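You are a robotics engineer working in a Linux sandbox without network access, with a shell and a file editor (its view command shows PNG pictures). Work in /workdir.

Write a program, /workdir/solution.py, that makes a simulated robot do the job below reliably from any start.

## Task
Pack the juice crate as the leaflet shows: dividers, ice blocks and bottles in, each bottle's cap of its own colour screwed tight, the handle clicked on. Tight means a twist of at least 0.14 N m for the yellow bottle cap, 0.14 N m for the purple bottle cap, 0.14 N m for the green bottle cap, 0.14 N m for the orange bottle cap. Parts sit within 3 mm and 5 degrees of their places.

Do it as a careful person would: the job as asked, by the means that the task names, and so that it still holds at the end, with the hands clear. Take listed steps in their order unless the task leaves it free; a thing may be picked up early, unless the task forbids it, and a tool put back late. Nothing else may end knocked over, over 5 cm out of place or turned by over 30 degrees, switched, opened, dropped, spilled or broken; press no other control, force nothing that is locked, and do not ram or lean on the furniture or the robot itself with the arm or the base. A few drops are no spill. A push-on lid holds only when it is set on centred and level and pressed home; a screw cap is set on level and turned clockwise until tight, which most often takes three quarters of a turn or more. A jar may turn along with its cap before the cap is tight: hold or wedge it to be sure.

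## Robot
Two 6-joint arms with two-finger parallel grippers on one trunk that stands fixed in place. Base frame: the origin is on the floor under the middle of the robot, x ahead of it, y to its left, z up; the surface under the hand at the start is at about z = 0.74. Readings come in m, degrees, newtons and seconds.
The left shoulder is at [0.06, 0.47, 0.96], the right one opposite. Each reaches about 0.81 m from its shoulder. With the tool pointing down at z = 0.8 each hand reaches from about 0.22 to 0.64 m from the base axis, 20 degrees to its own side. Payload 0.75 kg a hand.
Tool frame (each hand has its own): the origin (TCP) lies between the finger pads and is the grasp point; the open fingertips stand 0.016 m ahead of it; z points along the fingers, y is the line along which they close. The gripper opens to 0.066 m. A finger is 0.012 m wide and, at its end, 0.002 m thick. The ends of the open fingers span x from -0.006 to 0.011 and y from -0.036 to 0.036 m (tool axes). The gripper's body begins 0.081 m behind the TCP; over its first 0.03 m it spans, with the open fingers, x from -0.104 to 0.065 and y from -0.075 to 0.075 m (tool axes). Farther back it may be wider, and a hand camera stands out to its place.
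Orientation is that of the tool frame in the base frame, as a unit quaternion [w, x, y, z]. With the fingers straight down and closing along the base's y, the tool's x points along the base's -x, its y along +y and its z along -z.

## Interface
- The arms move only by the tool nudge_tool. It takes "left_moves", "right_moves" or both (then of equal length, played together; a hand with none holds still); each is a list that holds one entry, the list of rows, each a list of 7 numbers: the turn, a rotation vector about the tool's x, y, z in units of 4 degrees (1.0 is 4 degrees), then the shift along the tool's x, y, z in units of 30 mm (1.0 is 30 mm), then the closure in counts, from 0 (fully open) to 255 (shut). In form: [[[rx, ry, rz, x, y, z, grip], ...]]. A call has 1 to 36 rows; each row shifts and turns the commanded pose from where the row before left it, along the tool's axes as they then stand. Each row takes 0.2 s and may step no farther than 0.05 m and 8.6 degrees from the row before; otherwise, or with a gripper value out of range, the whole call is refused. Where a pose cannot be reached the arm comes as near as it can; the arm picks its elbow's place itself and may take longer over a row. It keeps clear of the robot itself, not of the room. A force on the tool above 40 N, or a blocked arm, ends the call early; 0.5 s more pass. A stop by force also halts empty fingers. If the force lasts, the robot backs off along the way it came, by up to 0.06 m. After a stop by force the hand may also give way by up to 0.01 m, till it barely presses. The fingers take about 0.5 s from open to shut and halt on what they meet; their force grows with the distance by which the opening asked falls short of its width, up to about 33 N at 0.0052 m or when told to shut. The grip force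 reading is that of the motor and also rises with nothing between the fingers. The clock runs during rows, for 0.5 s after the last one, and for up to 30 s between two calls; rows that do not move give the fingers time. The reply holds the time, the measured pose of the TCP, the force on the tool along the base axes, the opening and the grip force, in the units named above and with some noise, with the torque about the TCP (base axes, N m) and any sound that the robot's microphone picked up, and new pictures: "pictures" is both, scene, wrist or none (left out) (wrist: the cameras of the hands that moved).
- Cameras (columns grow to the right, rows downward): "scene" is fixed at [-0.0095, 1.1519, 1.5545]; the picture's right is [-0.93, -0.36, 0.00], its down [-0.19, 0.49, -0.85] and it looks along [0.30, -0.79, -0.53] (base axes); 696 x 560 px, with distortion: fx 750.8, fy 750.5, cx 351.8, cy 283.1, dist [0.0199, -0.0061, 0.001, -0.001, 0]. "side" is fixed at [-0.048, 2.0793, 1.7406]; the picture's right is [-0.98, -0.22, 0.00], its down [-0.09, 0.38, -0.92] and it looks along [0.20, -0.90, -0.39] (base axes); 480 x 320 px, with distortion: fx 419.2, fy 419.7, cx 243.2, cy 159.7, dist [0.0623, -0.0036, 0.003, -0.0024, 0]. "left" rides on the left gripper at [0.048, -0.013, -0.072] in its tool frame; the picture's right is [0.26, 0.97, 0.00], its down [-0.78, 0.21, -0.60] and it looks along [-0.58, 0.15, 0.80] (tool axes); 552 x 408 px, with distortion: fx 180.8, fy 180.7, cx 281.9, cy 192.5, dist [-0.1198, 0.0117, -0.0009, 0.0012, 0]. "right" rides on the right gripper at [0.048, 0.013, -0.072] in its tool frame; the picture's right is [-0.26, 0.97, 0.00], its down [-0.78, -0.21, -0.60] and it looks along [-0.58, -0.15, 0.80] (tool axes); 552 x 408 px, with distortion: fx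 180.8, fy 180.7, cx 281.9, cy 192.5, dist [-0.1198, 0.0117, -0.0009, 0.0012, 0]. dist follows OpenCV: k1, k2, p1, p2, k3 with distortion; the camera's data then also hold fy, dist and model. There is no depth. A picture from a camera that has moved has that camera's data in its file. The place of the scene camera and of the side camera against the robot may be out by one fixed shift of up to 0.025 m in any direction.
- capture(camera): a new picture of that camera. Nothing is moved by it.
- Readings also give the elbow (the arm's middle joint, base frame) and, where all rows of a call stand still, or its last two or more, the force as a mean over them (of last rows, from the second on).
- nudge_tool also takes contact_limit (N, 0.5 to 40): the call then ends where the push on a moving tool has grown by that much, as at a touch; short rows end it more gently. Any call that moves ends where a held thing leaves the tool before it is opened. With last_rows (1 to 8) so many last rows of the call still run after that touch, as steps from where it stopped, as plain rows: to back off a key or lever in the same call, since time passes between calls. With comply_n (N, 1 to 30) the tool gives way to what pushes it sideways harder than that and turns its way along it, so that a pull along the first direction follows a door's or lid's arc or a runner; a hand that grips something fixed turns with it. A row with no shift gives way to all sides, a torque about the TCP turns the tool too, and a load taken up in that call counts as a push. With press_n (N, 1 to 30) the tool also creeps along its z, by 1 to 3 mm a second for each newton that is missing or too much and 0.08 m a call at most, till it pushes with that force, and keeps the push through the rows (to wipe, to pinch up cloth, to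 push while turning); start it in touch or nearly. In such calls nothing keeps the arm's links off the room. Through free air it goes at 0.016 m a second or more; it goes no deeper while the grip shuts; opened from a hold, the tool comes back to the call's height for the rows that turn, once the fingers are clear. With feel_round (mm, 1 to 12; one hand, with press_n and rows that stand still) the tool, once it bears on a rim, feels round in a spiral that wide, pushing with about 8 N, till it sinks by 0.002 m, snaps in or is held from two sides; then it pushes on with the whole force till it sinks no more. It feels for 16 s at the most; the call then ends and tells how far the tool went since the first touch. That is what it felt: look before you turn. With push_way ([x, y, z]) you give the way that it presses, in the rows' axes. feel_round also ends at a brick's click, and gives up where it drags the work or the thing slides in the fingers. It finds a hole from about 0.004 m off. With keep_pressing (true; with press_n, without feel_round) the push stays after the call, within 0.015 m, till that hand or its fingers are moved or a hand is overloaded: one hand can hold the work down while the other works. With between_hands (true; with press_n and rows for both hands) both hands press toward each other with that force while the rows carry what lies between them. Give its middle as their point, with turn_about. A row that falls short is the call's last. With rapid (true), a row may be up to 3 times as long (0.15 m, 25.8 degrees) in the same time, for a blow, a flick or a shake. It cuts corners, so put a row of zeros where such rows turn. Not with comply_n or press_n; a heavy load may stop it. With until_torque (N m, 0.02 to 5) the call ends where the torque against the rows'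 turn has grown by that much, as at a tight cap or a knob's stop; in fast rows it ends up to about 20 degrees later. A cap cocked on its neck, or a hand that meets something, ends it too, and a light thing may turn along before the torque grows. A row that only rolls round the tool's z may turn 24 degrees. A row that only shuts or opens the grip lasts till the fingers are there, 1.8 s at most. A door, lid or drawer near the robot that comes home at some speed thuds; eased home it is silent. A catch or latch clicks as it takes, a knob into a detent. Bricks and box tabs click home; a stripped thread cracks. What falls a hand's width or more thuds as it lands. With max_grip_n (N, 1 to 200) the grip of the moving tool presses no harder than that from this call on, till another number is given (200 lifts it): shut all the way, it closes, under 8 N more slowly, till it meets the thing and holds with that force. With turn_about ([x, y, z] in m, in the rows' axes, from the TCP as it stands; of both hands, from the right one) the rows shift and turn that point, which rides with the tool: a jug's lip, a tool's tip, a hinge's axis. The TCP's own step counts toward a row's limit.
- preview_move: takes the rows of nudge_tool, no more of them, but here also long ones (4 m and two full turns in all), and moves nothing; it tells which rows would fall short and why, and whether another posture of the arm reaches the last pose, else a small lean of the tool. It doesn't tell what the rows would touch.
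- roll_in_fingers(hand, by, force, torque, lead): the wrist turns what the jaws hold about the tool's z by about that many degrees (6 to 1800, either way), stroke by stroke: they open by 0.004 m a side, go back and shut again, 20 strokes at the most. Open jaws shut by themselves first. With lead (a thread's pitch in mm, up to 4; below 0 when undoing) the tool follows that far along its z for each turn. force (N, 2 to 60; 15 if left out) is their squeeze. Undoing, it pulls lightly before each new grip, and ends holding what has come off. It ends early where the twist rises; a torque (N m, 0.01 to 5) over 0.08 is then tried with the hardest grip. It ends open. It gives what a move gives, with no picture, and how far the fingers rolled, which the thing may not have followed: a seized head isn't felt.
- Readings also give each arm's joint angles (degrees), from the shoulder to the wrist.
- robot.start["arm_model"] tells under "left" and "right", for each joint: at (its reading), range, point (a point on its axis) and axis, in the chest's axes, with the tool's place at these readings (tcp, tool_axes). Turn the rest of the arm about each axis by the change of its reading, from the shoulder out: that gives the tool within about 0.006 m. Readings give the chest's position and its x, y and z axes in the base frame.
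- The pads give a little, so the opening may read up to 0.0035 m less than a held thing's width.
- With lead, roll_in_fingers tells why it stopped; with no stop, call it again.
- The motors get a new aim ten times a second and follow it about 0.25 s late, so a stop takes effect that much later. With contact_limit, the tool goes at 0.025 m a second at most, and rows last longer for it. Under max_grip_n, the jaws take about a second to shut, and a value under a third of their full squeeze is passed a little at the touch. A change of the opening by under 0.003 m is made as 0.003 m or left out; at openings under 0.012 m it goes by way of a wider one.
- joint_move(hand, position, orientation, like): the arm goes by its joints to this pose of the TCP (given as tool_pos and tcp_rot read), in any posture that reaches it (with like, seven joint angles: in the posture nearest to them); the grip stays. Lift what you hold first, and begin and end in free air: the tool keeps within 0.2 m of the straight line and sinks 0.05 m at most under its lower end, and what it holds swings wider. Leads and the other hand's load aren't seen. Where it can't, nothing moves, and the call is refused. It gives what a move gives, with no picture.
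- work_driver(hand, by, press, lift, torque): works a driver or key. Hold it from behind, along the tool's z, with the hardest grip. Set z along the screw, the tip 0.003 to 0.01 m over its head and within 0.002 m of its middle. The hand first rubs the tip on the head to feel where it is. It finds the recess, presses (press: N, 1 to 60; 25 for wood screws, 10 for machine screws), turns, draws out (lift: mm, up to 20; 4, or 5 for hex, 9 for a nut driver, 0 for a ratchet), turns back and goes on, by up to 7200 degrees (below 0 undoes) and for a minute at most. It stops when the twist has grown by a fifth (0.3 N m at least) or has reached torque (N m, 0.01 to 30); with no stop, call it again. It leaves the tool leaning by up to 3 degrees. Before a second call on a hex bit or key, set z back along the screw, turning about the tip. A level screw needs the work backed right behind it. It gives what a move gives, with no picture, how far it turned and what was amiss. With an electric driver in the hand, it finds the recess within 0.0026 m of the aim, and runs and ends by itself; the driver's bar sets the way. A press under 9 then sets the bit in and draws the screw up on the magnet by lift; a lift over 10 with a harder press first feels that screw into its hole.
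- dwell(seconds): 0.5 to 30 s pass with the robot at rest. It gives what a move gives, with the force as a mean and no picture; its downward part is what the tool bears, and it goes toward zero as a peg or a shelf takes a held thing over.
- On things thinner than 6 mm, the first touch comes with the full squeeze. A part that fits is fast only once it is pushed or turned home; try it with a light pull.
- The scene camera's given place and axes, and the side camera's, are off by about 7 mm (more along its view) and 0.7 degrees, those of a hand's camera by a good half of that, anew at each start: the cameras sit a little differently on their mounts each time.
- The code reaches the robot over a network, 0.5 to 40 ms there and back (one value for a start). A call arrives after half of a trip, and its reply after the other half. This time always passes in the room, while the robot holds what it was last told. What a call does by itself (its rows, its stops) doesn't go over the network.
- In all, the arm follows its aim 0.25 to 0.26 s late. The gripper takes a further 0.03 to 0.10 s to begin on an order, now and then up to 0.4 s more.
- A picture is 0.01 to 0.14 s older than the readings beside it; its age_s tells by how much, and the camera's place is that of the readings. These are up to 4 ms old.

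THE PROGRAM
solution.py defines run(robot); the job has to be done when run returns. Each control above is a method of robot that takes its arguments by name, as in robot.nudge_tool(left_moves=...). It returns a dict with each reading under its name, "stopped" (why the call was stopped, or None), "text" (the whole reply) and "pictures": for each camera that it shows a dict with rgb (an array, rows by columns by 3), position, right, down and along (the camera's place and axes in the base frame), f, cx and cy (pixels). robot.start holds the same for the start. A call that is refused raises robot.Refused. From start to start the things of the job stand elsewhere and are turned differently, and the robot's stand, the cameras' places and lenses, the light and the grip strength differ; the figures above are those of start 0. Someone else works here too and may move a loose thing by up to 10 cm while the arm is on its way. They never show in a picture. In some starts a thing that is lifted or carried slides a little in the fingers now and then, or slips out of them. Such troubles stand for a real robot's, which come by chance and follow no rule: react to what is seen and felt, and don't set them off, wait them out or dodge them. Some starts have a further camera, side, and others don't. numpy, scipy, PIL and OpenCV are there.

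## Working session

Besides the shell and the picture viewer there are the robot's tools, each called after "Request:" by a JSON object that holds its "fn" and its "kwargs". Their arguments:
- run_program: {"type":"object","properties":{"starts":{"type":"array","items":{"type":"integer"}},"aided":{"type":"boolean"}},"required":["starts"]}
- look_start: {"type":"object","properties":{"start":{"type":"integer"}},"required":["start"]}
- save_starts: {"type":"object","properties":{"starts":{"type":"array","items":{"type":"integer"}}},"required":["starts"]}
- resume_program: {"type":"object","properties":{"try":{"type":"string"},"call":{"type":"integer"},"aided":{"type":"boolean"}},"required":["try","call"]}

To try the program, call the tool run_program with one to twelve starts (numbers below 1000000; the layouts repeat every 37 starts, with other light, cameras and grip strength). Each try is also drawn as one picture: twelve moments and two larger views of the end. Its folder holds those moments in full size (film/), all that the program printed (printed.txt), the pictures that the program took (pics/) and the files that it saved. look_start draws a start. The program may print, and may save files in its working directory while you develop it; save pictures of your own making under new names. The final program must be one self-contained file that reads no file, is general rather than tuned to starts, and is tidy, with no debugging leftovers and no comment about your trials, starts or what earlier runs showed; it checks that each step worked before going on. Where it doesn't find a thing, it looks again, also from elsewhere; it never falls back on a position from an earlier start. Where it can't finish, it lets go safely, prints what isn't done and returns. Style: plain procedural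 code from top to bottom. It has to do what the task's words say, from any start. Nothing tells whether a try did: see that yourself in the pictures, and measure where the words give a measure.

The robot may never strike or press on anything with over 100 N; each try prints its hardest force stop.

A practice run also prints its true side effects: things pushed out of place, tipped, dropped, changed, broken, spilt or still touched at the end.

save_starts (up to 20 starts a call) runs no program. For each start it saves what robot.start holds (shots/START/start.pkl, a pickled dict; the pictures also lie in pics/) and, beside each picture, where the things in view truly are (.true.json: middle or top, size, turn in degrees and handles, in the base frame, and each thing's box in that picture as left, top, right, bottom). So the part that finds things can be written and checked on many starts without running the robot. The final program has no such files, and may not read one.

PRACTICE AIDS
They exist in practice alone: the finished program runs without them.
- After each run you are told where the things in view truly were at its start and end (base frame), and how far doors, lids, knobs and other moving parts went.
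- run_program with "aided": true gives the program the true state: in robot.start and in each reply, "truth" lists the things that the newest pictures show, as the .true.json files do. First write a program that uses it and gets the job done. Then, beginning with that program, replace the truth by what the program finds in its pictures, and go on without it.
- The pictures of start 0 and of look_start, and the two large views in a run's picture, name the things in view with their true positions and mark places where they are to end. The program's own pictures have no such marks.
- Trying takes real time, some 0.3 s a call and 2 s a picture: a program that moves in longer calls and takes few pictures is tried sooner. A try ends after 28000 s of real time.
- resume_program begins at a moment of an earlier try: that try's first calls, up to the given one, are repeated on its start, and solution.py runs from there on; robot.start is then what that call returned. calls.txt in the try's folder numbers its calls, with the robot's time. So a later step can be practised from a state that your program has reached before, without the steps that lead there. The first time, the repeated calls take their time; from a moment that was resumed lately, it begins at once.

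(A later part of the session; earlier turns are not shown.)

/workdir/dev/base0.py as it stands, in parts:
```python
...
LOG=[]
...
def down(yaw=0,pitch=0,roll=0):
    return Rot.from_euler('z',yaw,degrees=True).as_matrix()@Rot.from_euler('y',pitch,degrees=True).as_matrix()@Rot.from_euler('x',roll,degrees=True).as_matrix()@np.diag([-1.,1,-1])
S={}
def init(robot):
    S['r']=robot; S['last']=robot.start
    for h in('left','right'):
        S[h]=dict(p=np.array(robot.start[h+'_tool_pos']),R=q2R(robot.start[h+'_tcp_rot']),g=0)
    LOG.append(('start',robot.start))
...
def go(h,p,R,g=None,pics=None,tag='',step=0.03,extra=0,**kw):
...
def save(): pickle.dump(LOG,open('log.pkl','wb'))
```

View /workdir/v/a.png

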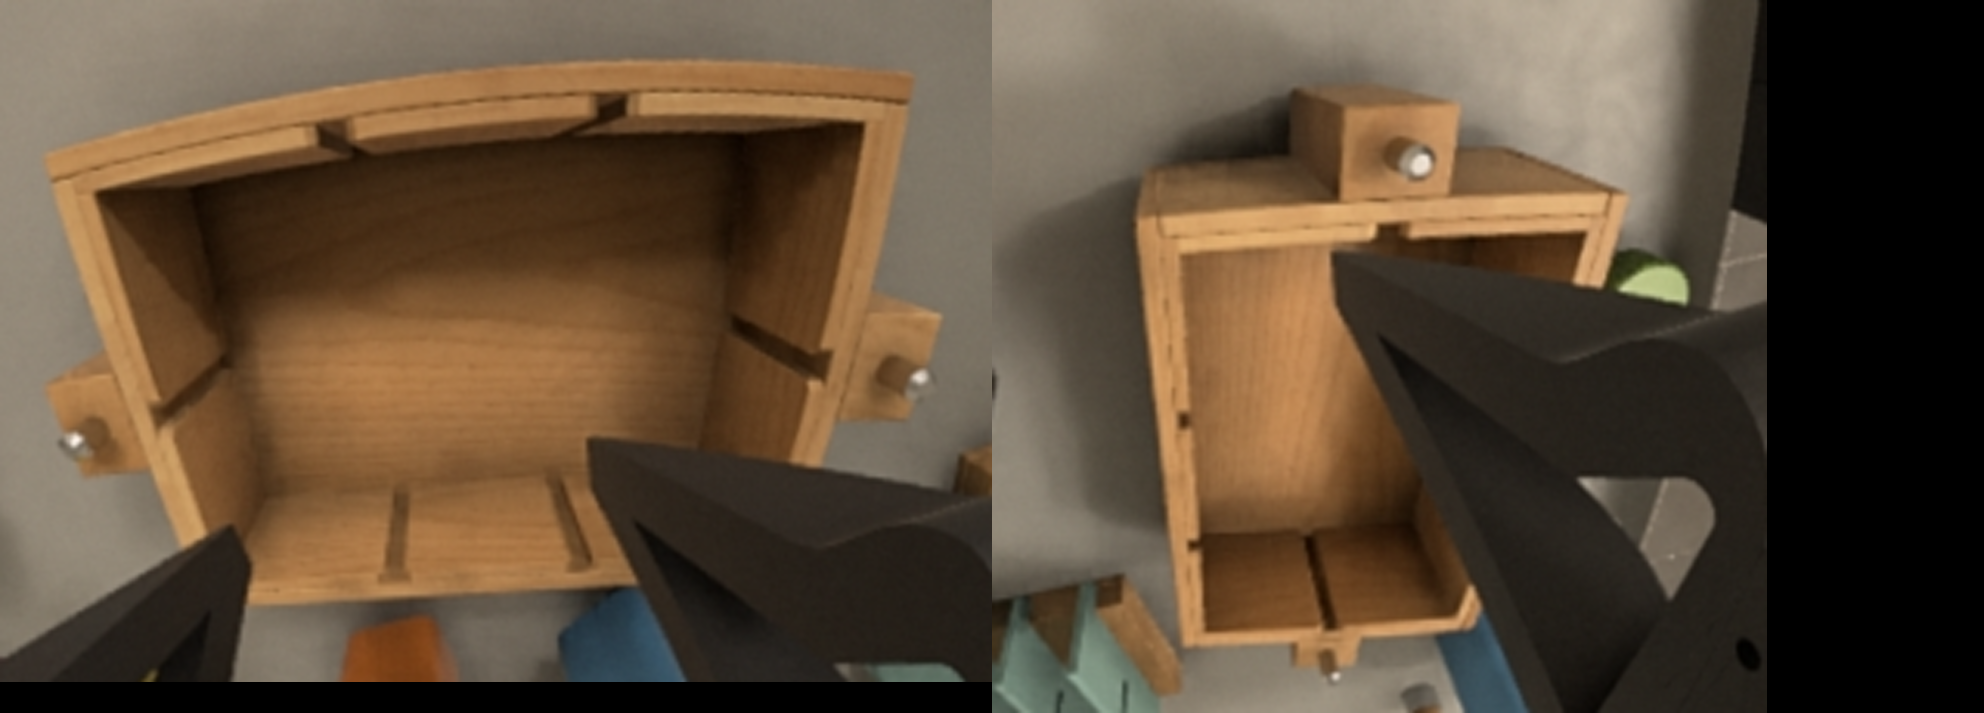

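View /workdir/v/b.png

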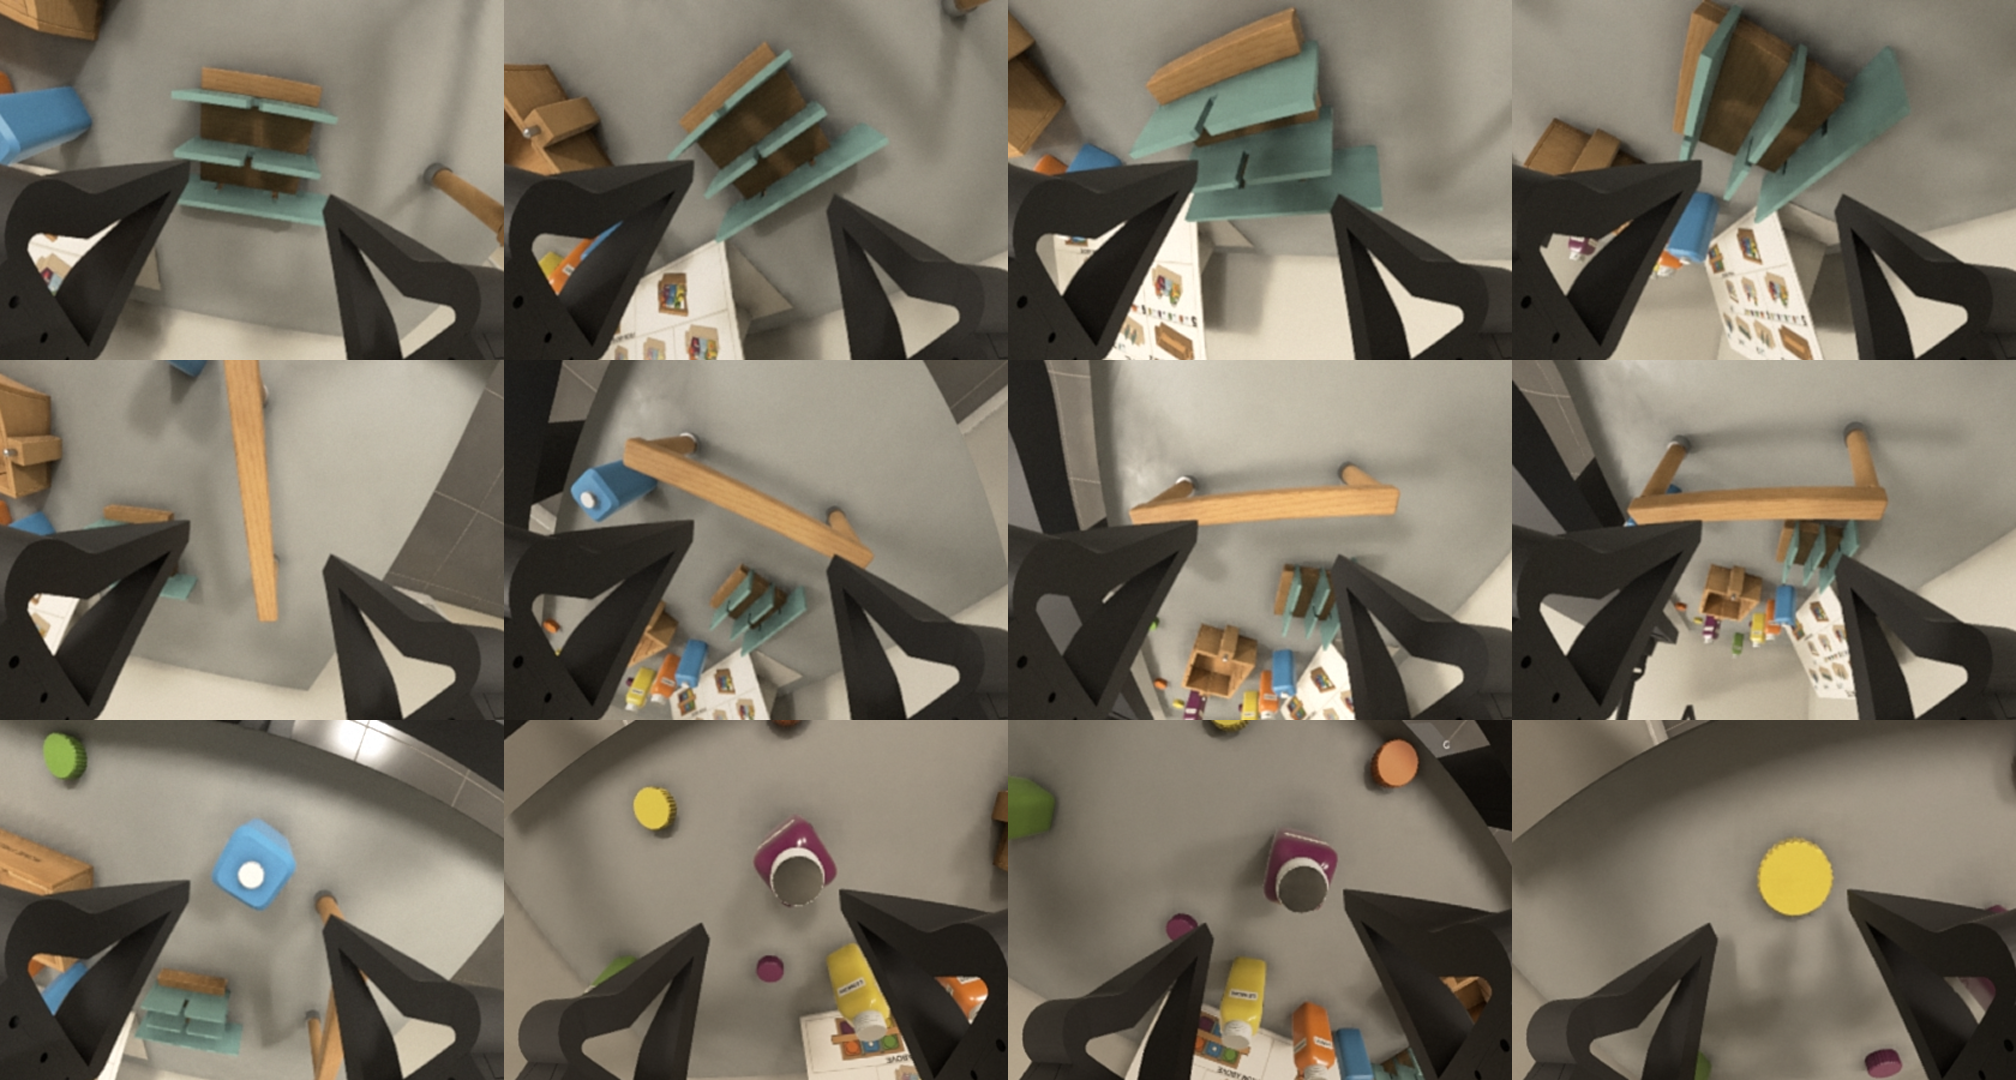

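View /workdir/v/c.png

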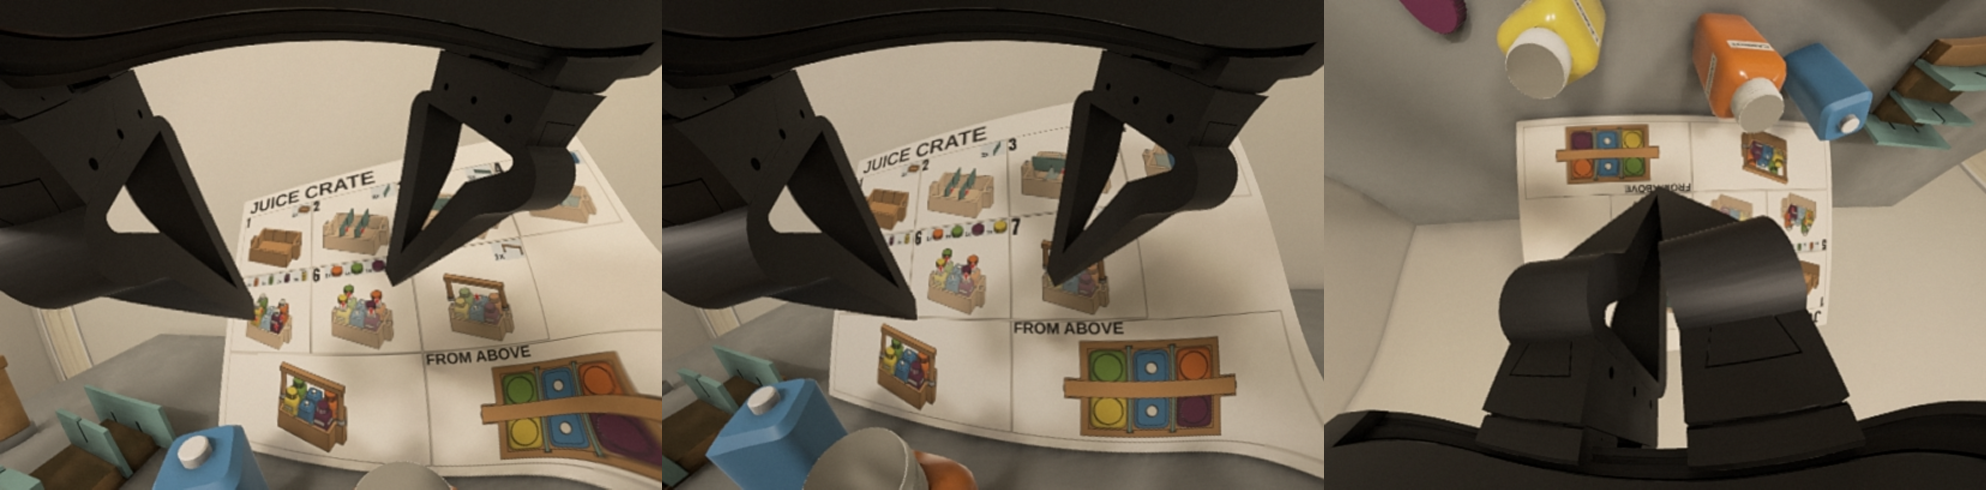

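```bash
cd /workdir; cat dev/base0.py > solution.py; cat >> solution.py <<'EOF'
def run(robot):
    init(robot)
    L=S['left'];Rr=S['right']
    T={t['name']:t for t in robot.start['truth']}
    go('right',[0.35,-0.35,1.1],down(0,-40),tag='a')
    go('left',[0.35,0.35,1.1],down(0,-40),tag='a')
    for g in (0,50,100,150,200,255,0):
        go('right',Rr['p'],Rr['R'],g=g,extra=4,pics='wrist',tag='fing')
        go('left',L['p'],L['R'],g=g,extra=4,pics='wrist',tag='fing')
    if abs(T['juice crate']['centre'][0]-0.516)<0.002:
        go('right',[0.33,-0.03,1.0],down(90,-75),tag='a')
        for yaw in (0,-45,-90,-135,-180):
            go('left',[0.33,0.17,0.97],down(yaw),tag='a')
            LOG.append(('hand',dict(S['last'],pictures=robot.capture(camera='right')['pictures'])))
            LOG.append(('hands',dict(S['last'],pictures=robot.capture(camera='scene')['pictures'])))
        print(robot.capture(camera='scene')['text'])
        go('right',[0.3,-0.35,1.1],down(0,-20),tag='a')
        go('left',[0.36,0.1,0.95],down(0),tag='a')
        R=down(-90,-15)
        go('left',[0.46,0.0545,0.86],R,g=100,pics='wrist',tag='pre')
        go('left',[0.46,0.0545,0.86],down(0,-15),g=100,pics='wrist',tag='pre')
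        R=down(0,-15)
        go('left',[0.46,0.0545,0.802],R,g=100,pics='wrist',tag='pre')
        go('left',L['p'],R,g=255,extra=4,pics='wrist',tag='grip')
        print(S['last']['text'])
        go('left',L['p']+[-0.04,0.03,0],R,step=0.01,pics='both',tag='drag')
        go('left',L['p']+[-0.0,0.0,0.05],R,step=0.01,extra=3,pics='both',tag='lift')
        print(S['last']['text'])
        go('left',L['p']+[-0.06,0.02,0.0],R,step=0.01,extra=3,pics='both',tag='lift')
        go('left',L['p']+[-0.0,0.0,-0.05],R,step=0.01,extra=3,pics='both',tag='down')
        go('left',L['p'],R,g=100,extra=4,pics='wrist',tag='open')
        go('left',L['p']+[0,0,0.1],R,tag='up')
        R=down(-105,0)
        go('left',[0.463,0.234,0.9],R,g=150,tag='a')
        p=np.array([0.463,0.234,0.795])+0.03*R[:,0]
        go('left',p+[0,0,0.05],R,g=150,pics='wrist',tag='pre')
        go('left',p,R,g=150,pics='wrist',tag='pre')
        go('left',p,R,g=255,extra=4,pics='wrist',tag='grip')
        go('left',p+[-0.03,0.008,0],R,step=0.005,pics='both',tag='drag')
        go('left',L['p'],R,g=150,extra=4,tag='open')
        go('left',L['p']+[0,0,0.1],R,pics='both',tag='up')
    save()
EOF
```

```text
(no output)
```

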